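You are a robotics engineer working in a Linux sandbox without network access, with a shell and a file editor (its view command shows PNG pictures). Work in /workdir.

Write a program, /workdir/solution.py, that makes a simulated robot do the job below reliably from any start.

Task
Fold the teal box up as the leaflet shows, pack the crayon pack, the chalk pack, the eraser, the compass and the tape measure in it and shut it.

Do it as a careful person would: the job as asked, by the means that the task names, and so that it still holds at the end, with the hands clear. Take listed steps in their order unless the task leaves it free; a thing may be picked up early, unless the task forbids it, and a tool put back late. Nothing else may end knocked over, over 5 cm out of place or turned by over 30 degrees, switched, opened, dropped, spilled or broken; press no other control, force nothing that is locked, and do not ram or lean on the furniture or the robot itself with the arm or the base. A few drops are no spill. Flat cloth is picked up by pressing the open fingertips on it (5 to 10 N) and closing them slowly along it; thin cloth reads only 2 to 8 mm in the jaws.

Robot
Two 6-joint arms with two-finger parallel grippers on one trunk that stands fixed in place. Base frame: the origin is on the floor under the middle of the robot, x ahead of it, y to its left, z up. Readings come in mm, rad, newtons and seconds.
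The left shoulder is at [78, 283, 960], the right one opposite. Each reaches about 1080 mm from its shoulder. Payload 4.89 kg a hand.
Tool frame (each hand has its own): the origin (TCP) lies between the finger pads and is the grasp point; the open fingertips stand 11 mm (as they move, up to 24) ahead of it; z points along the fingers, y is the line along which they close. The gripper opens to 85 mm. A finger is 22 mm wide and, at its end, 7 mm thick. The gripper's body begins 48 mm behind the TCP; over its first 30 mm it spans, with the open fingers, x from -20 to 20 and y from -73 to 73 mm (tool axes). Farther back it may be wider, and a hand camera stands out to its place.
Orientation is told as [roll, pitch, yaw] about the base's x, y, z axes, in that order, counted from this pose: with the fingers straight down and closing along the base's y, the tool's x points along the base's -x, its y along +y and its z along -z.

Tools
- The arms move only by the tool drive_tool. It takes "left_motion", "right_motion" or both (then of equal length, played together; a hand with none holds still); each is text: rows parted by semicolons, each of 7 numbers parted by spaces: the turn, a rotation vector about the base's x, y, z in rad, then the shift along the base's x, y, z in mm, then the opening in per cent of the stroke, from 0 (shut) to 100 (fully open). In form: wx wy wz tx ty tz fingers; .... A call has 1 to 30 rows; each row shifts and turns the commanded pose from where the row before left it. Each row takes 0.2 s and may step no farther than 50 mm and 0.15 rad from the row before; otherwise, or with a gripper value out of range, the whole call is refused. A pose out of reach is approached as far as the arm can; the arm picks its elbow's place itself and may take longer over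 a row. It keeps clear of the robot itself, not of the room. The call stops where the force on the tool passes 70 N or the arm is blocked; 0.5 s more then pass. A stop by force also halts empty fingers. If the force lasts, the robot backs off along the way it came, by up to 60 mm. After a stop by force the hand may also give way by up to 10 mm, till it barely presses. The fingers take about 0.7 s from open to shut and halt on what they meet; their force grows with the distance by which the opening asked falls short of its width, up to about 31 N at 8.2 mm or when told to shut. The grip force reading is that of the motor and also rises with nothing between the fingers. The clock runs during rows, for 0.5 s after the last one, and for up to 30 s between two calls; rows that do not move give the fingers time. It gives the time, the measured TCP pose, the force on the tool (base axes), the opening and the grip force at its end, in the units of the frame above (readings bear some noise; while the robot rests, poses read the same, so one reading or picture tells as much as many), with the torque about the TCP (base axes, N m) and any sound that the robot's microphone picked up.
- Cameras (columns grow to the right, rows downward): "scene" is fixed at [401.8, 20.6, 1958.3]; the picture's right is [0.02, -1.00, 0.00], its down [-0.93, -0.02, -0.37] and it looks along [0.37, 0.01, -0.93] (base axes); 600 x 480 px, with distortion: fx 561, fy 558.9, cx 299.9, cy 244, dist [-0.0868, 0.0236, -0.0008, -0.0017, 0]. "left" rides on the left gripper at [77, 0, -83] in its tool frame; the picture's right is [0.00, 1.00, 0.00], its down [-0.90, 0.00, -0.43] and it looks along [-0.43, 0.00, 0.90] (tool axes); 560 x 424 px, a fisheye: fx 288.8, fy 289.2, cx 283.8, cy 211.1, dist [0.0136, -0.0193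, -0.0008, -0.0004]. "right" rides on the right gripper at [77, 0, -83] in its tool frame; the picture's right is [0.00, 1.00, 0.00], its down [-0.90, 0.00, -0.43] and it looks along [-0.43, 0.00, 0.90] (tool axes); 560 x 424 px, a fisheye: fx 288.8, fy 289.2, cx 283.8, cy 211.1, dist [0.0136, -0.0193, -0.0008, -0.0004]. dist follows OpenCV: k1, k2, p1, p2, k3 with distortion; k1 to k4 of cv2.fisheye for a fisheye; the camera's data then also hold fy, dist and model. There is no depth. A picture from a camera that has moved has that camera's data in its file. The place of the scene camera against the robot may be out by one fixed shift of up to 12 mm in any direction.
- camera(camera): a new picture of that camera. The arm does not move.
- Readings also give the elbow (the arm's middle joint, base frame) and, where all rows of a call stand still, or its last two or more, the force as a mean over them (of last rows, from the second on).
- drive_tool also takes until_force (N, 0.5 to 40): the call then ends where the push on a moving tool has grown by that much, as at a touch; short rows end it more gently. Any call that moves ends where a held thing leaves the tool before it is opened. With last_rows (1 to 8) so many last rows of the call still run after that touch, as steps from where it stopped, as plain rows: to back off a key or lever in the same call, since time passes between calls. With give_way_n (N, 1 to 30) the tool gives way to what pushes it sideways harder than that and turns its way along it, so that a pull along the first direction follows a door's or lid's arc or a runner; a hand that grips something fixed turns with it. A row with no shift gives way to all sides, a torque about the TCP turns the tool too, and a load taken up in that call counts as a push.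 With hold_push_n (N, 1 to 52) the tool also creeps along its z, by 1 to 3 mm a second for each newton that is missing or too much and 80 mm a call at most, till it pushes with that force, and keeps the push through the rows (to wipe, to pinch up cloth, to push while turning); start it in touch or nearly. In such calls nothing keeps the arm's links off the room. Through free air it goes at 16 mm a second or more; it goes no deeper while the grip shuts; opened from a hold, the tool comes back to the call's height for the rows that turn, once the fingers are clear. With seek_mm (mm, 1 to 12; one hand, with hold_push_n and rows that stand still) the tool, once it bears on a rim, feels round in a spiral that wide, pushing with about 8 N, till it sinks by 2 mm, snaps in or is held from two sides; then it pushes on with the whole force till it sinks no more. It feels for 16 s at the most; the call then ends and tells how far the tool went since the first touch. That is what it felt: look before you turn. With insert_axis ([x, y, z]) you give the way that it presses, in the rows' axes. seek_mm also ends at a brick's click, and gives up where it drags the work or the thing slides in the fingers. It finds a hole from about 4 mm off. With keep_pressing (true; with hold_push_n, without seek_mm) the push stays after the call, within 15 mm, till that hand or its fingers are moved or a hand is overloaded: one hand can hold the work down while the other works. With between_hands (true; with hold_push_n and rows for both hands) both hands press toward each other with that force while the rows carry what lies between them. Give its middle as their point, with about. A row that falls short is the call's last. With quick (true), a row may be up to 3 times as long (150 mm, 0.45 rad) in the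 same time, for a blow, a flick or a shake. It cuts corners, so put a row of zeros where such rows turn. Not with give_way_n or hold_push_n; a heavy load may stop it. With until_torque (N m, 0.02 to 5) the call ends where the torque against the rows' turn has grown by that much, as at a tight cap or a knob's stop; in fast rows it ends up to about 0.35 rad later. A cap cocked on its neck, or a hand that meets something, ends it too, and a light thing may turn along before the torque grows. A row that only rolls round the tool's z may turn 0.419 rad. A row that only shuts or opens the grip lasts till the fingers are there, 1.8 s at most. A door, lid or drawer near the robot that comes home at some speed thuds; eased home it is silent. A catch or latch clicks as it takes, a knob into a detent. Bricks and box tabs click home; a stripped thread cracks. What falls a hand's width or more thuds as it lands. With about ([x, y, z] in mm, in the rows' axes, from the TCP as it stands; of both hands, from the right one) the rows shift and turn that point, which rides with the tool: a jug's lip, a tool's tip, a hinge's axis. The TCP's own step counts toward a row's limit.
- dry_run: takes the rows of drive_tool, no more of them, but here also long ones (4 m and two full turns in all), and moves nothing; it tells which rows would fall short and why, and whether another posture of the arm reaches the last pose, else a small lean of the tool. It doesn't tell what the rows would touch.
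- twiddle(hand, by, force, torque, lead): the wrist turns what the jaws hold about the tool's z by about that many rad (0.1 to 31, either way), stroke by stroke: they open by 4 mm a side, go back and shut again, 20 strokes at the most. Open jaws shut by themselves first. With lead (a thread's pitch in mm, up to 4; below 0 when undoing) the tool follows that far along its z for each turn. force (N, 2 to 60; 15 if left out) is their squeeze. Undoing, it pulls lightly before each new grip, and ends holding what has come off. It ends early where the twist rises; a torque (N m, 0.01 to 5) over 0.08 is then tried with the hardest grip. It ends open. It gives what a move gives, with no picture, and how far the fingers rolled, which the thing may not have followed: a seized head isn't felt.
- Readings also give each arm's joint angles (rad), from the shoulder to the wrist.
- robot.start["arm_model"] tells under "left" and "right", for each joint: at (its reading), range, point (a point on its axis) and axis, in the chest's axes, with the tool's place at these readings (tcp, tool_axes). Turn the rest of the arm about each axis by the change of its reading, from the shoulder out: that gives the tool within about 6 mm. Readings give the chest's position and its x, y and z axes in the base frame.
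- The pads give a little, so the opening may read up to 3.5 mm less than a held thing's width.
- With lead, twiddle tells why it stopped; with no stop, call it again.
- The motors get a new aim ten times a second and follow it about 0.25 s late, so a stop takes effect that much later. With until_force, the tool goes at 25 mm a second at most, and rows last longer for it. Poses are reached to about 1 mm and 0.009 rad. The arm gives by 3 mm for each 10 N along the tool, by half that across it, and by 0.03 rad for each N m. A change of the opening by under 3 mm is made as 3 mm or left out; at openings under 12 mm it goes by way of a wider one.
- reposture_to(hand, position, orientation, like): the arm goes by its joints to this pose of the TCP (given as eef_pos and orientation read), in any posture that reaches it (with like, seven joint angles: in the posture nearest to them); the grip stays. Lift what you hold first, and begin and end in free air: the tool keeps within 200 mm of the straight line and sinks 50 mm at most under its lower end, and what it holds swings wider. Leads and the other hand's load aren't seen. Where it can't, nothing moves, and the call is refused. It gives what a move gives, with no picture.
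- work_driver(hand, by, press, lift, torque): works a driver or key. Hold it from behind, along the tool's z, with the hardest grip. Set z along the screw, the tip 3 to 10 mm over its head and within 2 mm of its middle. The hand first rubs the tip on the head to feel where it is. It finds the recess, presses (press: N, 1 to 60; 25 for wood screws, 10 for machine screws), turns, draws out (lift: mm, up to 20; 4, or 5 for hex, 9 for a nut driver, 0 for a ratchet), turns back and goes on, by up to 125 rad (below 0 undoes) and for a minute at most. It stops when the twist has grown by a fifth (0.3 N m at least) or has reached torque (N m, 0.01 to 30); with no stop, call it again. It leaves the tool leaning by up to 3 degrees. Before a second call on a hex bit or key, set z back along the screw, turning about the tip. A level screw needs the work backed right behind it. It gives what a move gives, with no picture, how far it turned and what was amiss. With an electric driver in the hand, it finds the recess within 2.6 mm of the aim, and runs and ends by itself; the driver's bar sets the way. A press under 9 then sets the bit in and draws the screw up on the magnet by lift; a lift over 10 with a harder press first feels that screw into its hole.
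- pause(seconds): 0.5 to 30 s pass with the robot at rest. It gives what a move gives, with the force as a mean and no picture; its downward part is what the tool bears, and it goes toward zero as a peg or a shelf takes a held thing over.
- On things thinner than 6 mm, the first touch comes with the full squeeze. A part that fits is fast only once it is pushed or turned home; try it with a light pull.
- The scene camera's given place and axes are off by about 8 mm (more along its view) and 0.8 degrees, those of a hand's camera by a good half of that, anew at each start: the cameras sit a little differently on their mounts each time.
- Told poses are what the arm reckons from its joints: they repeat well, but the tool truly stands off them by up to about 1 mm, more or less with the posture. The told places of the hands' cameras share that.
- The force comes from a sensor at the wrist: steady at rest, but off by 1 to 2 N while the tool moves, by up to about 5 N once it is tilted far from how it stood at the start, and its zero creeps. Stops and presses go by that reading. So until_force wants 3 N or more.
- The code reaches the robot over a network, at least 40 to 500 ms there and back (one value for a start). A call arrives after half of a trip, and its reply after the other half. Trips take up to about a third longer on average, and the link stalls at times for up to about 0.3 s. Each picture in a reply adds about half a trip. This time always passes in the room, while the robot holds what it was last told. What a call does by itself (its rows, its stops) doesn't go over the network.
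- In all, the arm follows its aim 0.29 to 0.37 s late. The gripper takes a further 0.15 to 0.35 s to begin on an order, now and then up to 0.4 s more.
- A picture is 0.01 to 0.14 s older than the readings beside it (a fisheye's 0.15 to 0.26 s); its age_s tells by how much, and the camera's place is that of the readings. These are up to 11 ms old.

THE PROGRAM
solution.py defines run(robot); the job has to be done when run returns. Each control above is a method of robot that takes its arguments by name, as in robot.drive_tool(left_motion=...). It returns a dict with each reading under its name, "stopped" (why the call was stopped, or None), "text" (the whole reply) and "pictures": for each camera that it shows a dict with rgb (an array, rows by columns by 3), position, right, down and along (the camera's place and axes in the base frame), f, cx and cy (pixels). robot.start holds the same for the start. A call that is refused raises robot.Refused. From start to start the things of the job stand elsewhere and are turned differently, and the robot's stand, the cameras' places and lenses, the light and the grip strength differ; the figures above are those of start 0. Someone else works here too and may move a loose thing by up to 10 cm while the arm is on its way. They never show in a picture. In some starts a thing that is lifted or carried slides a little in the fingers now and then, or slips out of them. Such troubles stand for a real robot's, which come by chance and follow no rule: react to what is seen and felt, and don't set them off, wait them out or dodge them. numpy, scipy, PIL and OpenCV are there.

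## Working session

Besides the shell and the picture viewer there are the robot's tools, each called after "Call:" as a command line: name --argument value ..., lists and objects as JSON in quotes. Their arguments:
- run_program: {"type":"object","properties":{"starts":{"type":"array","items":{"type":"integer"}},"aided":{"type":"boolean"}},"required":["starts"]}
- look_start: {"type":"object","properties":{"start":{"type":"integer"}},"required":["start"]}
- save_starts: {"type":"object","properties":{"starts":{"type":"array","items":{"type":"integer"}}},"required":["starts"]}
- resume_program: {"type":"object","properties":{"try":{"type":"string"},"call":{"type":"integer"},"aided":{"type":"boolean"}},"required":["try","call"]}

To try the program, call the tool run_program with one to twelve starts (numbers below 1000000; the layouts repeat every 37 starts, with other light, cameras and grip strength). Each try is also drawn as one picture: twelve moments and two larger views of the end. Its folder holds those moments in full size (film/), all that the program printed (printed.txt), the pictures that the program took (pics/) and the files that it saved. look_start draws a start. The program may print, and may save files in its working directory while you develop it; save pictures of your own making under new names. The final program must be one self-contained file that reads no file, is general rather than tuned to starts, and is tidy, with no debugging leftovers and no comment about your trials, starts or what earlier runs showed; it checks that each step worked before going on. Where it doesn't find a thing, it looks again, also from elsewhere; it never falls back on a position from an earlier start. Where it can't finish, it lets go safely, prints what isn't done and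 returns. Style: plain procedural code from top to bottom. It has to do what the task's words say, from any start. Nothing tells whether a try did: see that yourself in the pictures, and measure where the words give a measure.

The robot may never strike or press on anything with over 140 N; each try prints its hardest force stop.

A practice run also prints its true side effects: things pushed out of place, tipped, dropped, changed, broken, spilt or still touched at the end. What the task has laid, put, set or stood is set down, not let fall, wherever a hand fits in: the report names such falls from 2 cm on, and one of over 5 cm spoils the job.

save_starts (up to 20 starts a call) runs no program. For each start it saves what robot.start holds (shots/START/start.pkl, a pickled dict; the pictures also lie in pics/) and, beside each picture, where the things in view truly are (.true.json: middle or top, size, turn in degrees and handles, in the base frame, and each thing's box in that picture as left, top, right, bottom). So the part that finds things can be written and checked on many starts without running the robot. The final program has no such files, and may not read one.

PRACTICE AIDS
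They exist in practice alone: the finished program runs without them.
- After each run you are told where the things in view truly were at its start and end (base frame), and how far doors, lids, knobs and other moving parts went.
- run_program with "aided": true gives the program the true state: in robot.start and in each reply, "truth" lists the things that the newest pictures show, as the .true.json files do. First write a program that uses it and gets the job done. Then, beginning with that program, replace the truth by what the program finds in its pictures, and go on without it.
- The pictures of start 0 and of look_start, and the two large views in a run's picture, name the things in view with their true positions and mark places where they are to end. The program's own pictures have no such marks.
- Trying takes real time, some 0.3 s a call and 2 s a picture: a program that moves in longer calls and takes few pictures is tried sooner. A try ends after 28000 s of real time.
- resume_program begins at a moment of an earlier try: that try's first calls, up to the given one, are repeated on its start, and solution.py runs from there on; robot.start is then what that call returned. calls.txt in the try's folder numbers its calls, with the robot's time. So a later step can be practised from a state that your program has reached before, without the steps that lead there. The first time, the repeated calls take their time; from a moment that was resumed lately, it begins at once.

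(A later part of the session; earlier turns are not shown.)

```bash
cd /workdir; cat src/f_fold.py
```

```text
# ---------------------------------------------------------------- folding

# The far half of the flat box's outline, and of the room that the fingers need round it.
BLANK = [(96, -181), (103, -134), (150, -134), (150, 127), (138, 250), (97, 266), (81, 306)]
ELBOW_ROOM = [(16, -210), (16, -181), *BLANK[:3], (180, -45), (180, 45), (150, 127), (170, 190), (170, 235),
              *BLANK[4:], (16, 306), (16, 338)]


def clearance(q, half, points):
    """How far the points keep from an outline round the box, given by its far half."""
    rot, origin = frame(q)
    ring = (np.vstack([half, np.array(half[::-1]) * (-1, 1)]) @ rot[:2, :2].T + origin[:2]).astype(np.float32)
    return min((-cv2.pointPolygonTest(ring, (float(x), float(y)), True) for x, y, _ in points), default=99)


def between(a, b, t):
    return {**a, **{key: a[key] + (b[key] - a[key]) * t for key in ("x", "y", "yaw")}}


def choose_place():
    """Where to fold: square to the robot, in reach of both arms, with room for the fingers all round."""
    points = bodies()

    def worth(q):
        way = min(clearance(between(S.box, q, t), BLANK, points) for t in (0.3, 0.6))
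        return min(clearance(q, ELBOW_ROOM, points), way + 8, 22) - abs(q["y"] * q["mirror"] + 30) / 25 + q["x"] / 8

    return max((dict(S.box, x=min(S.box["x"], 770 - 0.3 * max(0, y - 50)) - back, y=y * S.box["mirror"], yaw=0.0)
                for y in range(-130, 121, 5) for back in (0, 10, 20)), key=worth)


def drag(goal):
    """Take the flat box by its two ends, between a fingertip of each hand, and slide it to the goal."""
    count = 3 + int(np.hypot(goal["x"] - S.box["x"], goal["y"] - S.box["y"]) / 12 + abs(goal["yaw"] - S.box["yaw"]) / 3)
    way = [between(S.box, goal, t) for t in np.linspace(0, 1, count)]
    ends = {S.front: [(-25, -178), (0, -178), (25, -178), (56, -181), (86, -178), (122, -133.7)],
            S.back: [(-25, 306.5), (0, 306.5), (25, 306.5), (50, 306.5), (70, 306.5), (117, 256)]}

    def worth(hand, u, v):
        spots = [(frame(q)[0] @ (u, v + 9 * np.sign(v), 0) + frame(q)[1])[:2] for q in way]
        free = np.linalg.norm(bodies()[:, None, :2] - spots, axis=2).min(initial=30)
        return free - max(0, 20 - spare(hand, np.append(spots[0], TABLE + 22), DOWN)) - abs(u) / 20

    def stop(hand, q, gap, z):
        u, v = chosen[hand]
        return touch(np.array([u, v + gap * np.sign(v), z]), lean(hand, 0, -12), -V * np.sign(v), -Z, q=q)

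    chosen = {hand: max(ends[hand], key=lambda end: worth(hand, *end)) for hand in HANDS}
    move({hand: [raised(S.aim[hand]), stop(hand, S.box, 5, 90)] for hand in HANDS})
    feel_down({hand: stop(hand, S.box, 5, 6) for hand in HANDS})
    move({hand: [*[stop(hand, S.box, 5, -2)] * 3, stop(hand, S.box, 0, -2),
                 *[stop(hand, q, -3.5, -2) for q in (way[0], *way, goal, goal)]] for hand in HANDS})
    S.box = between(S.box, goal, 1)
    move({hand: [stop(hand, S.box, 3, z) for z in (-1, 1, 15, 105)] for hand in HANDS})


def square_up():
    """Bring the box to its working place."""
    for _ in range(5):
        off = np.hypot(S.box["x"] - S.work["x"], S.box["y"] - S.work["y"])
        if off < 6 and abs(S.box["yaw"]) < 2:
            return
        drag(S.work)
        look(S.front, -60)
    if off > 20 or abs(S.box["yaw"]) > 8:
        raise Trouble("the box could not be slid into reach")


def pin(hand, u, v, push, own, seen_from):
    """Hold the box down with one hand, and look with the other where that has left it."""
    for _ in range(3):
        before = S.box
        hold(hand, np.array([u, v, 3]), push, own)
        look(other(hand), seen_from)
        if apart(S.box, before) < 15:
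            return
        let_go(hand)
        look(other(hand), seen_from)
        if S.box["inner wall"] < 5:
            square_up()
    raise Trouble("the box does not stay in place")


def pin_floor(hand):
    """Have this hand hold the box's floor down, unless it does so already."""
    if S.holder == other(hand):
        let_go(other(hand))
        aside(other(hand))
    if S.holder is None and hand == S.front:
        pin(hand, 0, -15, 25, 30, 120)
    elif S.holder is None:
        pin(hand, 0, 45, 30, 35, -60)


def pry(hand, crease, out, length, axes, deepest, push=23):
    """Start the crease of a flat panel: press on its edge and take the edge up by friction."""
    def at(r, z):
        return touch(crease + out * r + Z * z, axes, -out, -Z)

    enter(hand, at(length + 6, 5))
    zero = force(hand)
    go(hand, *[at(length + 6, -2)] * 3)
    low = max(deepest, min(0, -2 - (4 - (force(hand) - zero)[2]) / 3))
    go(hand, *[at(length + 6, low)] * 2, at(length, low), at(length - 4, low), at(length - 8, low))
    for _ in range(4):
        missing = push - (force(hand) - zero) @ out
        if missing < 3:
            break
        go(hand, shifted(S.aim[hand], -out * min(5, missing / 2)))
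    r, start = length - push / 2.9, S.aim[hand]
    go(hand, *[shifted(start, r * (Z * sin(a) - out * (1 - cos(a)))) for a in np.linspace(6, 54, 9)])
    go(hand, shifted(S.aim[hand], (out * cos(54) + Z * sin(54)) * 16), at(length + 8, 30))


def bend(hand, crease, out, length, axes, start, over, dwell):
    """Get under a panel that stands at the start angle, and bend it well over so that it keeps its fold."""
    def at(a, ahead=0):
        r = length if a <= 60 else length - 8
        reach = r * cos(a) + 1.5 * sin(a) + (-ahead if a <= 60 else 8 * max(0, cos(a)))
        z = max(0.3, 1.5 + r * sin(a) - 1.5 * cos(a) - (9 if a <= 60 else 0))
        return touch(crease + out * reach + Z * z, axes, -out, -Z)

    first = min(60, max(8, start - 15))
    enter(hand, at(first, -8), *[at(a, 3) for a in (*np.arange(first, 60, 6), *np.linspace(60, over, 9))])
    wait(dwell)
    go(hand, *[at(a) for a in np.linspace(over, 45, 6)], at(45, -8), raised(at(45, -8)))


def fold(hand, name, along, length, axes, wanted, over, dwell, seen_from):
    """Fold a flat panel up till it rests at the wanted angle or more."""
    _, _, crease, out = PANELS[name]
    crease, ears = crease * (1, 1, 0) + along, [n for n in PANELS if PANELS[n][1] == name and "ear" in n.split()]
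    # Beyond the table's edge a fingertip finds no support, so later tries keep it from going deep.
    for deepest in (-5, -0.5, 0.3, -1.2, -5):
        if S.box[name] >= wanted:
            return
        if S.box[name] < 12:
            pry(hand, crease, out, length, axes, deepest)
            S.box[name] = 22.0
            look(hand, seen_from)
            S.box[name] = 22.0
        elif S.box[name] > wanted - 20:
            over, dwell = min(over + 4, 170), dwell * 1.5
        bend(hand, crease, out, length, axes, S.box[name], over, dwell)
        S.box[name] = wanted + 4.0
        look(hand, seen_from, {name: range(0, 112, 4), **{n: range(-36, 1, 4) for n in ears}})
    if S.box[name] < wanted:
        raise Trouble(f"the {name} does not keep its fold")


def fold_sides():
    worker = S.front if S.box["y"] * S.box["mirror"] < 10 else S.back
    v, seen_from = (-15, -60) if worker == S.front else (15, 120)
    pin(other(worker), -10, -v, 45, 30, seen_from)
    for end, su in SIDES:
        fold(worker, end + " side", V * v, 48.5, lean(worker, 25), 83, 158 + 2 * su, 10, seen_from)


def bend_ear(hand, su, sv, over, dwell):
    """Swing an ear in with the very fingertip, low down and rising, so that its side stays upright."""
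    crease = np.array([su * 101.3, -75 if sv < 0 else 71.5, 0])

    def at(a):
        ear, inward = sv * V * cos(a) - su * U * sin(a), -sv * V * sin(a) - su * U * cos(a)
        axes = lean(hand, 8 + 7 * max(0, sin(a)), 5 * su * cos(a))
        return touch(crease + ear * 42 - inward * 1.5 + Z * np.interp(a, [-20, 70], [20, 27]), axes, inward)

    first = S.box[("far" if su > 0 else "near") + (" front ear" if sv < 0 else " back ear")]
    enter(hand, at(first - 24), *[at(a) for a in np.linspace(first - 10, over, 17)])
    wait(dwell)
    go(hand, *[at(a) for a in np.linspace(over, 60, 5)], raised(at(60)))


def fold_ears(hand):
    """Turn in the two ears on this hand's end of the box."""
    which, sv, over, seen_from = (" front ear", -1, 157, -60) if hand == S.front else (" back ear", 1, 153, 120)
    for attempt in range(4):
        todo = [(end + which, su) for end, su in SIDES if S.box[end + which] < 76]
        if not todo:
            return
        for name, su in todo:
            bend_ear(hand, su, sv, over + 2 * attempt, 3 + 2 * attempt)
            S.box[name] = 86.0
        look(hand, seen_from, {name: range(-32, 115, 4) for name, _ in todo})
    raise Trouble(f"the{which}s do not keep their fold")


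def fold_all_ears():
    first = S.holder or S.front
    for holder in (first, other(first)):
        pin_floor(holder)
        fold_ears(other(holder))


def true_sides():
    """Nudge the sides upright, so that the inner wall fits between them."""
    axes = lean(S.front, 25)
    for _ in range(3):
        todo = [(end, su) for end, su in SIDES if abs(S.box[end + " side"] - 89.5) > 2.5]
        if not todo:
            return
        for end, su in todo:
            way = U * su * (-1 if S.box[end + " side"] < 89.5 else 1)
            wall = np.array([su * 101.8, -5, 36]) - way * 1.2
            stops = [touch(wall - way * gap, axes, way, -Z) for gap in (16, 7, 0, 0, 0, 12)]
            enter(S.front, *stops, raised(stops[-1]))
            S.box[end + " side"] = 89.5
        look(S.front, -60)


def crease_front():
    """Fold the inner wall over while the front wall lies flat, so that its crease is the softer one. Lift by it."""
    def grip(a, width):
        way = S.box["inner wall"] + 0.6 * a
        point = np.array([0, -78.2 - 54.8 * cos(a) - 24 * cos(way), 1.5 + 54.8 * sin(a) + 24 * sin(way)])
        return tip(point, lean(S.front, 90 - way), width)

    fold(S.front, "inner wall", 0, 45, lean(S.front, yaw=90), 64, 150, 2, -90)
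    for _ in range(3):
        enter(S.front, shifted(grip(0, 40), Z * 35), grip(0, 40), *[grip(0, 0)] * 3)
        go(S.front, *[grip(a, 0) for a in (10, 20, 30, 40, 50, 58, 58, 58, 45, 32)])
        go(S.front, grip(32, 40))
        go(S.front, shifted(S.aim[S.front], Z * 50))
        S.box["front wall"] = 25.0
        look(S.front, -90, {"front wall": range(0, 50, 4)})
        if S.box["front wall"] > 8:
            return
    raise Trouble("the front wall could not be lifted")


def jaws(v, z, width, own):
    """The front hand's waypoint near the front wall's far end, with the tip of its outer pad at v and z."""
    return tip((75, v, z), lean(S.front, own), width, -1)


def roll_over():
    """Raise the front wall with the outer finger; curl the inner wall over the ears and down with the other."""
    rise = [jaws(-78.2 - 43 * cos(a) - 1.5 * sin(a), 1.5 + 43 * sin(a), 70, 38 + a / 10)
            for a in (17, 30, 45, 60, 75, 94, 94)]
    enter(S.front, jaws(-142, 14, 70, 40), *rise, height=130)
    for width, own, z in ((62, 47, 44), (54, 47, 44), (47, 47, 44), (41, 44, 39), (37, 38, 35), (33, 30, 31),
                          (28, 22, 29), (23, 14, 28), (18, 7, 22), (14, 0, 14)):
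        go(S.front, (*S.aim[S.front][:2], width))
        go(S.front, jaws(-80 + own / 15, z, width, own))


def bear_down(hand, push):
    """Lower a hand that rests on something, step by step, till it presses with that force."""
    for _ in range(7):
        missing = push - force(hand)[2]
        if missing > 2:
            go(hand, shifted(S.aim[hand], -Z * min(9, missing / 1.6)))


def press_home():
    """Press on the rolled wall's top with one hand, and pinch it square with the other till the tabs click."""
    def pinch(width, rows=3):
        go(S.front, *[(*jaws(-79.7, 14, 9, 0)[:2], width)] * rows)

    pinch(0)
    let_go(S.back, 110)
    over = touch((-50, -69.5, 56), lean(S.back, 19, -14), -Z, V)
    go(S.back, shifted(over, Z * 30), over)
    S.clicks = 0
    for push in (26, 34, 20, 40):
        bear_down(S.back, push)
        for width in (13, 0, 13, 0, 13):
            if not S.clicks:
                pinch(width)
        if S.clicks:
            break
        go(S.back, over)
        pinch(0, 8)
    pinch(60)
    bear_down(S.back, 45)
    let_go(S.back)
    go(S.front, raised(S.aim[S.front], 130))
    aside(S.back)


def fold_front():
    fast = {"front wall": 89.5, "wall top": 92.0, "inner wall": 87.5, "far front ear": 89.5, "near front ear": 89.5}
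    sprung = {"front wall": 52.0, "wall top": 38.0, "inner wall": 83.0}
    pin_floor(S.back)
    true_sides()
    if S.box["front wall"] <= 8:
        crease_front()
    for _ in range(3):
        roll_over()
        press_home()
        S.box.update(fast if S.clicks else sprung)
        pic = look(S.front, -60)
        if merit(pic, {**S.box, **fast}) > merit(pic, {**S.box, **sprung}):
            S.box.update(fast)
            return
        S.box.update(sprung)
        pin_floor(S.back)
        true_sides()
    raise Trouble("the tabs are not in their slots")


def fold_wings_and_flap():
    pin(S.front, 0, 160, 40, 35, 270)
    for end, su in SIDES:
        fold(S.back, end + " wing", V * 212, 40.5, lean(S.back, 25), 92.5, 166.5 + 1.5 * su, 8, 270)
    fold(S.back, "flap", 0, 40.5, lean(S.back, yaw=-90), 33, 90, 0, 270)
    let_go(S.front)
```

```bash
cd /workdir; cat src/b_shapes.py src/d_move.py
```

```text
# ---------------------------------------------------------------- shapes

def slab(outline, low, high, cuts="", bare=False):
    """A convex slab as half-spaces, with points along its rims. Edges marked x are cuts without colour."""
    a = np.array(outline, float)
    step = np.roll(a, -1, 0) - a
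    length = np.linalg.norm(step, axis=1)
    along = step / length[:, None]
    out = along[:, ::-1] * (1, -1)
    out *= np.sign(((a - a.mean(0)) * out).sum(1))[:, None]
    planes, painted = np.zeros((18, 4)), np.full(18, not bare)
    planes[:2] = (0, 0, 1, high), (0, 0, -1, -low)
    planes[2:len(a) + 2, :2], planes[2:len(a) + 2, 3] = out, (out * a).sum(1)
    for i, mark in enumerate(cuts):
        painted[i + 2] = mark != "x"
        planes[i + 2, 3] += mark != "x"
    rim = [(*(a[i] + step[i] * (k + 0.5) / n), z, *along[i], 0)
           for i, n in enumerate(np.ceil(length / 9).astype(int)) for k in range(n) for z in (low, high)]
    return SimpleNamespace(planes=planes, painted=painted, rim=np.array(rim), outline=a)


def band(half0, v0, half1, v1):
    return [(-half0, v0), (half0, v0), (half1, v1), (-half1, v1)]


def disc(radius):
    return [(radius * cos(a), radius * sin(a)) for a in np.arange(0, 360, 22.5)]


def make_blank():
    """The panels of the box: name -> (shape, parent, a point of its crease, the way it sticks out)."""
    def panel(outline, cuts, parent=None, u=0, v=0, out=U):
        return slab(outline, 0, 3, cuts), parent, np.array([u, v, 1.5]), out

    panels = {
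        "floor": panel(band(101.3, -78.2, 101.3, 75), "----"),
        "front wall": panel(band(102, -78.2, 102, -126.2), "-x-x", "floor", 0, -78.2, -V),
        "wall top": panel(band(99, -126.2, 99, -133), "-x-x", "front wall", 0, -126.2, -V),
        "inner wall": panel(band(98.8, -133, 96, -178.2), "-xxx", "wall top", 0, -133, -V),
        "back wall": panel(band(101, 75, 101, 123), "-x-x", "floor", 0, 75, V),
        "lid": panel(band(97, 123, 97, 266), "----", "back wall", 0, 123, V),
        "label": (slab(band(87, 131, 87, 255), -0.2, 0.1, bare=True), "lid", Z, U),
        "flap": panel(band(92.3, 266, 81, 306.5), "-xxx", "lid", 0, 266, V)}
    for end, s in SIDES:
        side = np.array([(101.3, -75), (149.7, -75), (149.7, 71.5), (101.3, 71.5)]) * (s, 1)
        front = np.array([(106, -75), (147.7, -75), (147.7, -114), (138, -133.7), (106, -133.7)]) * (s, 1)
        back = np.array([(106, 71.5), (147.7, 71.5), (147.7, 107), (138, 127.2), (106, 127.2)]) * (s, 1)
        wing = np.array([(97, 260), (97, 129.5), (112, 136.5), (125.5, 152), (137.2, 175), (137.2, 244.5)]) * (s, 1)
        tab = np.array([(38, -178), (74, -178), (74, -181), (38, -181)]) * (s, 1)
        slot = np.array([(38.2, -73.5), (74.2, -73.5), (74.2, -68.5), (38.2, -68.5)]) * (s, 1)
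        panels[end + " slot"] = slab(slot, 2.9, 3.1, bare=True), "floor", Z, U
        panels[end + " tab"] = panel(tab, "-xxx", "inner wall", 0, -178, -V)
        panels[end + " side"] = panel(side, "-x--", "floor", s * 101.3, 0, s * U)
        panels[end + " front ear"] = panel(front, "-xxxx", end + " side", 0, -75, -V)
        panels[end + " back ear"] = panel(back, "-xxxx", end + " side", 0, 71.5, V)
        panels[end + " wing"] = panel(wing, "-xxxxx", "lid", s * 97, 0, s * U)
    return panels


PANELS = make_blank()


def block(length, width, height, tint):
    """A block lying flat, and standing on its long side."""
    return [((length, w, h), slab(band(length / 2, -w / 2, length / 2, w / 2), h - 0.5, h), tint)
            for w, h in ((width, height), (height, width))]


def roundel(diameter, height):
    """A yellow disc lying flat, and standing on its rim."""
    return [((diameter, diameter, height), slab(disc(diameter / 2 + 0.3), 15, 16), "yellow"),
            ((diameter, height, diameter), slab(band(22, -height / 2, 22, height / 2), 38, 39), "yellow")]


# The things to pack, and each way that they can lie: size, the part that the cameras go by, its colour.
THINGS = {
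    "crayon pack": block(90, 46, 18, "orange"),
    "chalk pack": block(84, 36, 20, "white"),
    "eraser": block(56, 26, 17, "pink"),
    "compass": [((48, 48, 17), slab(disc(21.3), 16, 17), "white"), *roundel(48, 17)],
    "tape measure": roundel(50, 19)}

WOOD = np.array([180, 140, 100], np.float32)


def place(name, x, y, yaw=0.0, z=0.0, lie=0):
    """The pose of the box or a thing: where the middle of its underside is, and how it is turned."""
    return dict(name=name, x=x, y=y, z=z, yaw=yaw, pitch=0.0, roll=0.0, mirror=1, lie=lie)


def frame(q):
    """The axes and the origin of a pose."""
    axes = Rotation.from_euler("ZYX", [q["yaw"], q["pitch"], q["roll"]], degrees=True).as_matrix()
    return axes * (1, q["mirror"], 1), np.array([q["x"], q["y"], TABLE + q["z"]])


def size(q):
    return THINGS[q["name"]][q["lie"]][0]


def is_round(q):
    return q["name"] in THINGS and size(q)[0] == size(q)[1]


def colour(q):
    return THINGS[q["name"]][q["lie"]][2] if q["name"] in THINGS else "teal"


def apart(a, b):
    return np.hypot(a["x"] - b["x"], a["y"] - b["y"])


def tilt(q):
    return np.hypot(q["pitch"], q["roll"])


def body(q):
    """Points all over the underside and the top of a thing."""
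    length, width, height = size(q)
    flat = [(a * length / 8, b * width / 4) for a in range(-4, 5) for b in range(-2, 3)]
    if is_round(q):
        flat = [*disc(length / 2), *disc(length / 4)[::4]]
    rot, origin = frame(q)
    return np.array([(x, y, z) for z in (0, height) for x, y in flat]) @ rot.T + origin


def bodies(but=None):
    return np.vstack([np.zeros((0, 3)), *(body(q) for name, q in S.things.items() if q and name != but)])


def gap(q, points):
    """How far a thing that lies level keeps from the points."""
    rot, origin = frame(q)
    x, y, _ = abs((points - origin) @ rot).T
    length, width, _ = size(q)
    return (np.hypot(x, y) - length / 2 if is_round(q) else np.maximum(x - length / 2, y - width / 2)).min(initial=99)


def parts(q):
    """The slabs of the box or thing, each with its turn and shift in the base frame."""
    base = frame(q)
    if q["name"] in THINGS:
        return [(THINGS[q["name"]][q["lie"]][1], *base)]
    placed = {}
    for name, (shape, parent, crease, out) in PANELS.items():
        rot, shift = placed[parent][1:] if parent else base
        fold = turn(np.array([out[1], -out[0], 0]) * q.get(name, 0))
        placed[name] = shape, rot @ fold, shift + rot @ (crease - fold @ crease)
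    return list(placed.values())


def cast(q, origin, points):
    """For the rays from origin through points: how far they get, and whether they meet colour."""
    placed = parts(q)
    count = max(len(shape.outline) for shape, _, _ in placed) + 2
    normals = np.array([shape.planes[:count, :3] @ rot.T for shape, rot, _ in placed])
    spans = np.array([shape.planes[:count, 3] - n @ (origin - shift) for (shape, _, shift), n in zip(placed, normals)])
    rays = points - origin
    rays /= np.linalg.norm(rays, axis=1, keepdims=True)
    rates = (rays @ normals.reshape(-1, 3).T).reshape(len(rays), *spans.shape)
    with np.errstate(divide="ignore", invalid="ignore"):
        times = spans / rates
    entries = np.where(rates < 0, times, -np.inf)
    depth = entries.max(2)
    depth[(depth > np.where(rates > 0, times, np.inf).min(2)) | (depth < 0)] = np.inf
    first = depth.argmin(1)
    face = entries[np.arange(len(rays)), first].argmax(1)
    depth = depth.min(1)
    return depth, np.array([shape.painted for shape, _, _ in placed])[first, face] & np.isfinite(depth)


# ---------------------------------------------------------------- moving

def pose(hand):
    """The hand's measured place and axes, corrected so that both arms agree."""
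    offset = [S.mounts.get((hand, 6), 0), S.mounts.get((hand, 7), 0), 0]
    axes = Rotation.from_euler("xyz", S.reply[hand + "_orientation"]).as_matrix() @ DOWN
    return np.add(S.reply[hand + "_eef_pos"], offset), axes


def force(hand):
    """The force on the hand, in the box's axes."""
    return S.reply[hand + "_ft_force"] @ frame(S.box)[0]


def settle(hand):
    S.aim[hand] = (*pose(hand), S.aim[hand][2])


def other(hand):
    return HANDS[hand == "left"]


def shoulder(hand):
    """Where the arm's first axis stands."""
    return np.array([60, 420 if hand == "left" else -420, 960])


def heading(vector):
    return np.degrees(np.arctan2(vector[1], vector[0]))


def twist(hand, stop):
    """How far the wrist is turned at a waypoint."""
    return wrap(heading(-stop[1][:, 0]) - heading(stop[0] - shoulder(hand)))


def spare(hand, point, axes):
    """By how much the arm could stretch beyond this pose."""
    wrist = point - 242 * axes[:, 2] - shoulder(hand)
    out = np.hypot(*wrist[:2])
    slant = np.arctan2(axes[:2, 2] @ wrist[:2] / out, -axes[2, 2])
    return 817 - np.hypot(np.sqrt(max(0, out ** 2 - 134 ** 2)) - 100 * np.cos(slant), wrist[2] - 100 * np.sin(slant))


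def eased(hand, stop):
    """The waypoint, leaning about the fingertips toward the shoulder as far as the arm's length demands."""
    point, axes, width = stop
    end, hinge = point + 22 * axes[:, 2], np.cross(point - shoulder(hand), Z)
    for degrees in range(40):
        if spare(hand, point, axes) > (10 if degrees else 6):
            break
        axes = turn(hinge / np.linalg.norm(hinge)) @ axes
        point = end - 22 * axes[:, 2]
    return point, axes, width


def plan(ways, step):
    """For each hand, the rows that take it through its waypoints, and the aim after each row."""
    rows, last = {hand: [] for hand in ways}, dict(S.aim)
    for stops in zip(*[[eased(hand, stop) for stop in ways[hand]] for hand in ways]):
        legs = {hand: (stop[0] - last[hand][0], Rotation.from_matrix(stop[1] @ last[hand][1].T).as_rotvec(), stop[2])
                for hand, stop in zip(ways, stops)}
        count = 1 + int(max(max(np.linalg.norm(d) / step, np.linalg.norm(w) / 0.145) for d, w, _ in legs.values()))
        for hand, (shift, spin, width) in legs.items():
            for _ in range(count):
                last[hand] = last[hand][0] + shift / count, turn(np.degrees(spin) / count) @ last[hand][1], width
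                row = " ".join(f"{x:.5f}" for x in (*spin / count, *shift / count, width / 0.85))
                rows[hand].append((row, last[hand]))
    return rows


def move(ways, step=45, **options):
    """Take each hand through its waypoints (place, axes, opening). Tells why it stopped early, if it did."""
    for _ in range(60):
        rows = plan(ways, step)
        S.reply = S.robot.drive_tool(**{hand + "_motion": ";".join(row for row, _ in rows[hand][:30]) for hand in ways},
                                     **options)
        text, stopped = S.reply["text"], S.reply["stopped"]
        S.clicks += text.count("click")
        early = re.search(r"(?:stopped in|as the arm can:) row (\d+)", text)
        for hand in ways:
            done = int(early[1]) if early else min(30, len(rows[hand]))
            S.aim[hand] = rows[hand][done - 1][1]
            if early or stopped or "hold_push_n" in options:
                settle(hand)
        if stopped and not ("left the tool" in stopped or "as was asked" in stopped):
            raise Trouble(stopped)
        if stopped and (S.carrying or options):
            return stopped
        ways = {hand: [stop for _, stop in rows[hand][done - bool(stopped):]] for hand in ways}
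        if not any(ways.values()):
            return None
    raise Trouble("an arm does not get where it should")


def go(hand, *stops, **options):
    return move({hand: stops}, **options)


def wait(seconds):
    if seconds >= 0.5:
        S.reply = S.robot.pause(seconds=seconds)


def lean(hand, own=0, away=0, yaw=0):
    """Tool axes in the box frame, the wrist leaning to the hand's own side and away from the robot."""
    return turn([own if hand == S.front else -own, away, 0]) @ turn(Z * yaw) @ DOWN


def ahead(width):
    """How far the fingertips stand ahead of the TCP at an opening."""
    return np.interp(width, [0, 20, 40, 60, 85], [24.5, 24, 22, 18.5, 11])


def tip(point, axes, width=0, pad=0, q=None):
    """The waypoint that puts the fingertips at a point of the box (or of q); with pad, that pad's tip."""
    q = q or S.box
    rot, origin = frame(q)
    return origin + rot @ (point - axes @ (0, pad * width / 2, ahead(width))), rot @ axes * (1, q["mirror"], 1), width


def touch(point, axes, *ways, q=None):
    """The waypoint at which the shut fingertips reach just up to a point, along each of the given ways."""
    return tip(point - sum(n * (11 * abs(n @ axes[:, 0]) + 6 * abs(n @ axes[:, 1])) for n in ways), axes, q=q)


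def shifted(stop, by, width=None):
    return stop[0] + frame(S.box)[0] @ by, stop[1], stop[2] if width is None else width


def raised(stop, height=110):
    return shifted(stop, Z * max(0, TABLE + height - stop[0][2]))


def backed(stop, by):
    return stop[0] - stop[1][:, 2] * by, *stop[1:]


def travel(hand, stop, height, step=45):
    """Go up and across to above a waypoint, turning the wrist the way round that it can."""
    start, end = raised(shifted(S.aim[hand], Z * 20), height), raised(stop, height)
    spin = np.diff([twist(hand, p) + heading(p[0] - shoulder(hand)) for p in (start, end)])[0]
    middle = (start[0] + end[0]) / 2, turn(Z * spin / 2) @ start[1], end[2]
    go(hand, shifted(S.aim[hand], Z * 20), start, middle, end, end, step=step)


def feel_down(stops):
    """Lower hands to their waypoints, slowly from the height at which a loose thing could be in the way."""
    low = max(TABLE + 28 - backed(stop, -ahead(stop[2]))[0][2] for stop in stops.values())
    if low > 0:
        move({hand: [shifted(stop, Z * low)] * 2 for hand, stop in stops.items()})
        if move({hand: [stop] for hand, stop in stops.items()}, until_force=12):
            raise Trouble("something lies in the way")


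def enter(hand, first, *stops, height=110):
    """Go up, across at that height and down to the first waypoint; once there, on through the others."""
    go(hand, raised(S.aim[hand], height), raised(first, height))
    feel_down({hand: first})
    go(hand, *[first] * (4 if stops else 1), *stops)


def press(hand, push):
    """Press straight down with that force, till the hand is moved again."""
    for _ in range(3):
        go(hand, *[S.aim[hand]] * 6, hold_push_n=push, keep_pressing=True, insert_axis=[0, 0, -1])
        if force(hand)[2] > 0.7 * push:
            S.holder = hand
            return
    raise Trouble("the box could not be held down")


def hold(hand, point, push, own=30):
    """Pin the box to the table with the shut fingers, till the hand is moved again."""
    axes = lean(hand, own)
    enter(hand, touch(point + Z * 2, axes, -Z), height=max(110, point[2] + 70))
    press(hand, push)


def let_go(hand, height=130):
    S.holder = None
    go(hand, shifted(S.aim[hand], Z * 25), shifted(S.aim[hand], Z * 45))
    settle(hand)
    go(hand, raised(S.aim[hand], height))


def aside(hand, height=200):
    """Take a hand out of the other's way."""
    enter(hand, tip((-60, 360 if hand == S.back else -260, height), lean(hand, 10)), height=height)


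def park(*hands):
    """Take these hands, or both, well out of the way and out of the scene camera's view."""
    homes = {hand: np.array([400, shoulder(hand)[1], 1000]) for hand in hands or HANDS}
    ways = {hand: [raised(S.aim[hand], 240), (home, DOWN, 0)]
            for hand, home in homes.items() if np.linalg.norm(S.aim[hand][0] - home) > 5}
    if ways:
        move(ways)
```

```bash
cd /workdir; cat src/h_shut.py src/i_run.py; cat /tmp/c.py; cat dev/debug.py
```

```text
# ---------------------------------------------------------------- shutting

# The ways in which the lid can come to rest: flat, lifted, sprung back, and shut or caught on the way.
LID_RESTS = [{"back wall": wall, "lid": lid, "flap": flap} for wall, lid, flap in (
    (range(0, 10, 3), range(-6, 7, 3), range(24, 70, 5)), (range(12, 38, 3), range(-12, 13, 3), range(24, 70, 5)),
    (range(38, 62, 3), range(34, 62, 3), range(30, 76, 5)), (range(82, 94, 3), range(62, 80, 3), range(20, 96, 5)),
    (range(84, 94, 3), range(82, 100, 3), range(82, 94, 5)))]


def on_lid(wall, lid, along, off=0):
    """The point that far along the lid and off its outer face, with the back wall and lid at these angles."""
    a = wall + lid
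    return np.array([0, 75 + 48 * cos(wall) + along * cos(a) + off * sin(a),
                     1.5 + 48 * sin(wall) + along * sin(a) - off * cos(a)])


def push_lid(wall, lid, along=125):
    a = wall + lid
    return touch(on_lid(wall, lid, along, 1.5), lean(S.back, 35), Z * cos(a) - V * sin(a))


def fold_back_wall():
    """Lift the lid by its flap till the back wall's crease has taken."""
    def grip(a, width):
        own = 35 - 0.85 * a
        return tip(on_lid(a, 0, 143) + 18 * (V * sin(own) + Z * cos(own)), lean(S.back, own), width)

    for _ in range(3):
        start = grip(0, 30)
        enter(S.back, backed(start, 60), start, start, *[grip(0, 0)] * 4)
        go(S.back, *[grip(a, 0) for a in (10, 20, 35, 50, 70)])
        wait(2)
        go(S.back, *[grip(a, 0) for a in (60, 50, 42)])
        go(S.back, *[shifted(S.aim[S.back], Z * 0, width) for width in (8, 17, 25, 34, 42, 51, 51)])
        go(S.back, shifted(S.aim[S.back], Z * 60))
        look(S.back, 120, *LID_RESTS[:2], height=230)
        if S.box["back wall"] + S.box["lid"] > 15:
            return
    raise Trouble("the back wall could not be lifted")


def straddle(lid, width=85, back=0):
    """The back hand's waypoint with one finger behind the back wall and the other on the lid."""
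    rear, crease = np.array([0, 77.8 + back, 38]), on_lid(88, lid, 0, 1.5)
    along = V * cos(88 + lid) + Z * sin(88 + lid)
    foot = (rear - crease) @ along
    front = crease + along * (foot + np.sqrt(foot ** 2 - np.sum((rear - crease) ** 2) + 85 ** 2))
    own = np.degrees(np.arctan2(front[2] - rear[2], rear[1] - front[1]))
    return tip(front, lean(S.back, own), width, -1)


def tuck(radius, angle):
    """The front hand's waypoint with its fingertips that far round and from the lid's crease."""
    axes = lean(S.front, 38)
    return tip(np.array([0, 77 + radius * cos(angle), 49.5 + radius * sin(angle)]) - axes[:, 1] * 6.5, axes)


def is_shut():
    return S.box["back wall"] + S.box["lid"] > 175


def bring_lid_over():
    """Push the lid up and over, till one finger stands behind the back wall and the other on the lid."""
    if S.box["back wall"] + S.box["lid"] <= 15:
        look(S.back, 180)
        fold_back_wall()
    wall, lid = S.box["back wall"], S.box["lid"]
    if lid > 25:
        # A lid that has been bent before gives too easily to raise the back wall: that takes both fingers.
        enter(S.back, *[shifted(straddle(52), V * gap) for gap in (150, 110, 80, 60, 45, 30, 20, 10)], height=230)
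    else:
        under = push_lid(wall - 8, lid)
        enter(S.back, shifted(under, V * 95), under, height=230)
        go(S.back, *[push_lid(a, lid * (88 - a) / (88 - wall)) for a in np.linspace(wall, 88, 7)],
           *[push_lid(90, b, along) for b, along in ((15, 125), (30, 115), (42, 105), (50, 100))])
        go(S.back, *[straddle(48, width, 5) for width in (0, 17, 34, 51, 68, 85, 85)])
    go(S.back, straddle(52, back=1))


def tuck_in():
    """With the hand that held the box, curl the flap and guide it in while the other brings the lid down."""
    S.holder = None
    go(S.front, *[shifted(S.aim[S.front], (0, -2, 25))] * 2, shifted(S.aim[S.front], (0, -70, 66)))
    settle(S.front)
    go(S.front, tip((0, -130, 170), lean(S.front, 38)), tuck(178, 138))
    way = [(55, 172, 148), (56, 162, 153), (57, 150, 156), (58, 142, 158), (59, 135, 159), (67, 135, 167),
           (75, 135, 175), (81, 135, 175.5)]
    move({S.front: [tuck(r, a) for _, r, a in way for _ in range(3)],
          S.back: [straddle(b) for b, _, _ in way for _ in range(3)]})
    go(S.front, shifted(S.aim[S.front], (0, -15, 5)), tip((0, -90, 120), lean(S.front, 38)))


def shut_lid():
    if is_shut():
        return
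    park(S.back)
    if S.box["back wall"] < 75:
        hold(S.front, np.array([0, -70, 53]), 35, 42)
        bring_lid_over()
        tuck_in()
    axes = lean(S.front, 30)
    go(S.front, tip((0, -50, 110), axes), tip((0, -50, 85), axes))
    go(S.front, tip((0, -52, 51), axes), until_force=18)
    go(S.back, shifted(S.aim[S.back], (0, 8, 10)), shifted(S.aim[S.back], (0, 68, 90)))
    go(S.front, shifted(S.aim[S.front], Z * 12), shifted(S.aim[S.front], (0, -60, 110)))
    aside(S.back)
    look(S.front, -60, *LID_RESTS[2:])
    if not is_shut():
        raise Trouble("the lid is not shut")


# ---------------------------------------------------------------- the job

def lay_out():
    find_blank()
    S.work = choose_place()
    square_up()


def any_angle(*folds):
    return [dict.fromkeys(folds, range(-32, 116, 4))]


# Each step, the ways that the box may be folded after it has gone wrong, and the v from which to look at that.
STEPS = [("finding the box and sliding it into reach", lay_out, [], 0),
         ("folding the sides", fold_sides, any_angle("far side", "near side"), -20),
         ("folding the ears", fold_all_ears, any_angle(*[name for name in PANELS if name.endswith(" ear")]), -20),
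         ("rolling the front wall over", fold_front, any_angle("front wall", "wall top", "inner wall"), -90),
         ("folding the lid's wings and flap", fold_wings_and_flap, any_angle("far wing", "near wing", "flap"), 270),
         ("packing", pack_all, [], 0),
         ("shutting the lid", shut_lid, LID_RESTS, -60)]


def withdraw():
    """Set down what is held, let go and take the hands away; the one that holds the box down goes last."""
    S.carrying = False
    for hand in sorted(HANDS, key=lambda hand: hand == S.holder):
        try:
            settle(hand)
            point, axes, asked = S.aim[hand]
            opening = S.reply[hand + "_opening"]
            if asked == 0 and opening > 12:
                go(hand, (np.append(point[:2], TABLE + 15), axes, 0), until_force=5)
            if asked == 0 and opening > 1.5:
                go(hand, *[(*S.aim[hand][:2], min(85, opening + 12))] * 3)
            if hand == S.holder:
                let_go(hand)
            go(hand, *[backed(S.aim[hand], 40)] * 3, step=8)
            settle(hand)
            park(hand)
        except (Trouble, S.robot.Refused) as why:
            print(f"The {hand} hand did not come away freely: {why}.")
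    S.holder = None


def regroup(step, cases, v):
    """After a step has gone wrong, see how things stand and make room for another try."""
    if step is not lay_out:
        take_stock()
        look(S.front if v < 50 else S.back, v, *cases, height=240)
        if step not in (pack_all, shut_lid):
            clear_away()


def begin(robot):
    S.robot, S.reply, S.mounts, S.clicks, S.carrying, S.holder = robot, robot.start, {}, 0, False, None
    S.box, S.things, S.laid = place("box", 0, 0), dict.fromkeys(THINGS), set()
    S.aim = {hand: (*pose(hand), 85) for hand in HANDS}


def manage(title, step, cases, v):
    """Do a step, in up to three tries. Tells whether it is done."""
    for attempt in range(3):
        try:
            if attempt:
                regroup(step, cases, v)
            step()
            return True
        except (Trouble, S.robot.Refused) as why:
            print(f"Trouble in {title}: {why}.")
            withdraw()
    return False


def run(robot):
    begin(robot)
    for number, step in enumerate(STEPS):
        if not manage(*step):
            print("Not done:", "; ".join(title for title, *_ in STEPS[number:]))
            return
    park()
    print("The box is folded, packed and shut.")
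exec(open('/workdir/dev/P.py').read())
import sys
for run in sorted(glob.glob('/workdir/runs/06[0-3]_*/stage4.pkl'))[int(sys.argv[1])::2]:
    st,_=pickle.load(open(run,'rb')); vars(S).update(st); S.box=upg(dict(S.box,label=0.)); S.things={k:upg(v) for k,v in S.things.items()}
    S.box.update({'far wing':96.,'near wing':96.,'flap':44.})
    S.flip=-1 if S.work['y']>0 else 1
    out=[]; t0=time.time()
    for name in BERTHS:
        q=S.things[name]
        if not q: out.append('none'); continue
        w=choose_way(q,berth(q))
        if not w: out.append('NOWAY'); continue
        sp=spot_in_box(*w); R,o=frame(S.box)
        pts=obstacles(name)
        out.append(f"{w[0][0]}{np.array(w[2]).round().astype(int)} e{ease(*w,pts):.0f}/"+(f"{ease(w[0],sp,w[2],pts):.0f} r{room(holding(sp,w[2],6),pts):.0f} d{apart(sp,berth(q)):.0f}" if sp else 'RELAY'))
        S.things[name]=sp or berth(q)
    print(re.sub(r'\[ +','[',re.sub(' +',' ',f"{run[20:25]} {round(S.box['y'])} "+'|'.join(out)+f' {time.time()-t0:.0f}s')),flush=True)


# ================= practice-only logging =================
import pickle, sys, traceback, builtins, os
np.set_printoptions(precision=1, suppress=True, linewidth=220)
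TN={'far side':'right side','near side':'left side','far front ear':'right front ear','near front ear':'left front ear','far back ear':'right back ear','near back ear':'left back ear','far wing':'right lid wing','near wing':'left lid wing','flap':'lid flap'}
SH={'far side':'Fs','near side':'Ns','far front ear':'Ffe','near front ear':'Nfe','far back ear':'Fbe','near back ear':'Nbe','far wing':'Fw','near wing':'Nw','flap':'flap','front wall':'fw','wall top':'top','inner wall':'in','back wall':'bw','lid':'lid'}
LEFT=False
DB=SimpleNamespace(calls=0,now={},clock=0,piccall=0)
def log(*a):
    with open('log.txt','a') as f: builtins.print(*a,file=f)
def print(*a):
    log('PRINT',*a); builtins.print(*a)
def tname(n):
    if S.box.get('mirror',1)<0: n=n.replace('far','X').replace('near','far').replace('X','near')
    return 'teal box '+TN.get(n,n)
def tangles():
    return ' '.join(f"{s}={DB.now[tname(n)]['now']:.0f}" for n,s in SH.items() if tname(n) in DB.now and 'now' in DB.now[tname(n)] and abs(DB.now[tname(n)]['now'])>.5)
def tbox():
    b=DB.now.get('teal box inside') 
    if not b or 'floor' not in S.box: return ''
    e=(np.array(b['top'][:2])-[S.box['x'],S.box['y']])@frame(S.box)[0][:2,:2]
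    return f"d({e[0]:.1f},{e[1]:.1f},{wrap(b['yaw']-S.box['yaw'],180):.1f})"+(f"t{b['tilt']}" if b.get('tilt') else '')
class Proxy:
    def __init__(s,r): s.r=r; s.start=r.start; s.Refused=r.Refused; s.upd(r.start)
    def upd(s,r):
        t=r.get('truth'); DB.clock=r.get('clock',DB.clock)
        if t: DB.now={x['name']:x for x in (t['things'] if isinstance(t,dict) else t)}
    def __getattr__(s,n):
        def call(**kw):
            r=getattr(s.r,n)(**kw); DB.calls+=1; s.upd(r)
            if n=='camera': DB.piccall=DB.calls
            if n=='drive_tool':
                t=' '.join(l for l in r['text'].split('\n') if not l.startswith(('left_','right_','chest','clock','left joints','right joints')))
                DB.text=re.sub(r'stops so far: [^N]*N','',t).replace('the force on the tool changed by as much as was asked','UF').split('; the commanded pose')[0][:150]
                if 'reach' in t or (r['stopped'] and 'UF' not in DB.text and ('left the' not in t or LEFT)): log('  !!',caller(),DB.text)
            return r
        return call
def caller():
    fs=[f for f in traceback.extract_stack() if f.filename.endswith('solution.py') and f.name not in ('move','go','call','caller','enter','run','<module>','look','view','_w','<lambda>','raised')]
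    return f'{fs[-1].name}:{fs[-1].lineno}' if fs else ''
_move=move; TRACE=(); SPLIT=True; PICS=()
def move(ways,step=45,**kw):
    n=len(next(iter(ways.values()))); traced=caller().split(':')[0] in TRACE
    if traced and n>1 and not kw and SPLIT:
        for i in range(n):
            if i and all(np.allclose(w[i][0],w[i-1][0]) and np.allclose(w[i][1],w[i-1][1]) and w[i][2]==w[i-1][2] for w in ways.values()): continue
            r=move({h:w[i:i+1] for h,w in ways.items()},step)
            if r: return r
        return
    try: return _move(ways,step,**kw)
    finally:
        rot,o=frame(S.box)
        if traced:
            for c in PICS: S.robot.camera(camera=c)
        log(f" m{DB.calls} {DB.clock:.0f}s {caller()}",*[f"{h[0]}{(pose(h)[0]-o)@rot} F{force(h)} o{S.reply[h+'_opening']}" for h in ways],*[f"{h[0]}F{force(h)}o{S.reply[h+'_opening']}" for h in HANDS if traced and h not in ways],tangles(),tbox(),DB.text if 'reach' not in DB.text else '')
_fit_box=fit_box
def fit_box(pic,q,doubts):
    r=_fit_box(pic,q,doubts); pickle.dump((q,doubts,r,S.mounts,DB.now,(pic['position'],pic['age_s'])),open(f'fit_{DB.piccall:03d}.pkl','wb'))
    if r is None: log(f'LOOK {DB.piccall} failed')
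    return r
_look=look
def look(*a,**k):
    pic=_look(*a,**k); q=S.box; pickle.dump(({k:v for k,v in vars(S).items() if k not in('robot','reply')},DB.calls),open(f'look{DB.calls}.pkl','wb'))
    log(f"LOOK {DB.piccall} {DB.clock:.0f}s {caller()} ({q['x']:.0f},{q['y']:.0f},{q['yaw']:.1f})",tbox(),*[f"{s}={q[n]:.0f}"+(f"/{DB.now[tname(n)]['now']:.0f}" if tname(n) in DB.now and abs(DB.now[tname(n)]['now']-q[n])>1.5 else '') for n,s in SH.items() if q[n]!=0])
    return pic
def restore(robot,path):
    robot=Proxy(robot); begin(robot); st,DB.calls=pickle.load(open('/workdir/runs/'+path,'rb')); vars(S).update(st); S.reply=robot.start
def state(): return {k:v for k,v in vars(S).items() if k not in('robot','reply')}
def tthing(q):
    t=DB.now.get(q['name'])
    if not t: return ''
    R,o=frame(q); c=o+R[:,2]*size(q)[2]/2; e=np.array(t['centre'])-c
    return f"err({e[0]:.1f},{e[1]:.1f},{e[2]:.1f},{0 if is_round(q) else wrap(t['yaw']-q['yaw'],180):.0f}) T{t.get('tilt')}"
def sthing(q):
    if not q: return 'None'
    R,o=frame(S.box); u,v,z=(frame(q)[1]-o)@R
    return f"{q['name'][:6]}({u:.0f},{v:.0f},{z:.0f} y{q['yaw']:.0f} t{tilt(q):.0f} l{q['lie']})"
_withdraw=withdraw
def withdraw():
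    log('WITHDRAW',[l.strip() for l in traceback.format_exc().split('\n') if 'line' in l][-4:]); snap('scene'); _withdraw()
def run(robot):
    robot=Proxy(robot); begin(robot); first=0
    if RESUME:
        st,DB.calls=pickle.load(open(RESUME,'rb')); first=int(RESUME[-5]); vars(S).update(st); S.reply=robot.start
    for i,step in enumerate(STEPS):
        if i<first or i>LAST: continue
        pickle.dump((state(),DB.calls),open(f'stage{i}.pkl','wb'))
        log(f'STAGE {i} call {DB.calls} {DB.clock:.0f}s',step[0])
        if not manage(*step): print('Not done',step[0]); return
        if i==0: log('THINGS',{n:(q and (round(q['x']),round(q['y']),round(q['score'],2))) for n,q in S.things.items()},'work',S.work['x'],S.work['y'],np.array(list(S.mounts.values())))
    log(f'END call {DB.calls} {DB.clock:.0f}s',tangles()); park()
_sightings=sightings
def sightings(pic,guess,reach):
    qs=_sightings(pic,guess,reach)
    if pic['camera']!='scene' and (reach>20 or not qs or qs[0]['score']<.35): log(f"FIND {DB.piccall} {DB.clock:.0f}s r{reach} {guess['name']}",*[f"{sthing(q)} s{q['score']:.2f} {tthing(q)} |" for q in qs])
    return qs
_measure=measure
def measure(pics,guess):
    q=_measure(pics,guess)
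    pickle.dump(([{k:v for k,v in p.items() if k not in('like','chroma','hidden')} for p in pics],guess,q,state(),DB.now),open(f'meas_{DB.piccall:03d}.pkl','wb'))
    log(f"MEAS {DB.piccall}",sthing(q),q and tthing(q),q and [agreement(p,q) for p in pics]); return q
_choose_way=choose_way
def choose_way(q,goal):
    w=_choose_way(q,goal); log('WAY',w and (w[0],np.array(w[2]),f"e{ease(w[0],w[1],w[2],obstacles(q['name'])):.1f} tw{twist(w[0],holding(w[1],w[2])):.0f}")); return w
_put=put
def put(hand,q,grip,goal):
    e=ease(hand,goal,grip,obstacles(q['name'])); r=_put(hand,q,grip,goal); log('PUT',sthing(goal),f'e{e:.1f}',r,'o',S.reply[hand+'_opening']); return r
_check_box=check_box
def check_box(hand):
    r=_check_box(hand); log('CHECK',*[sthing(S.things[n])+tthing(S.things[n]) for n in r]); return r
```

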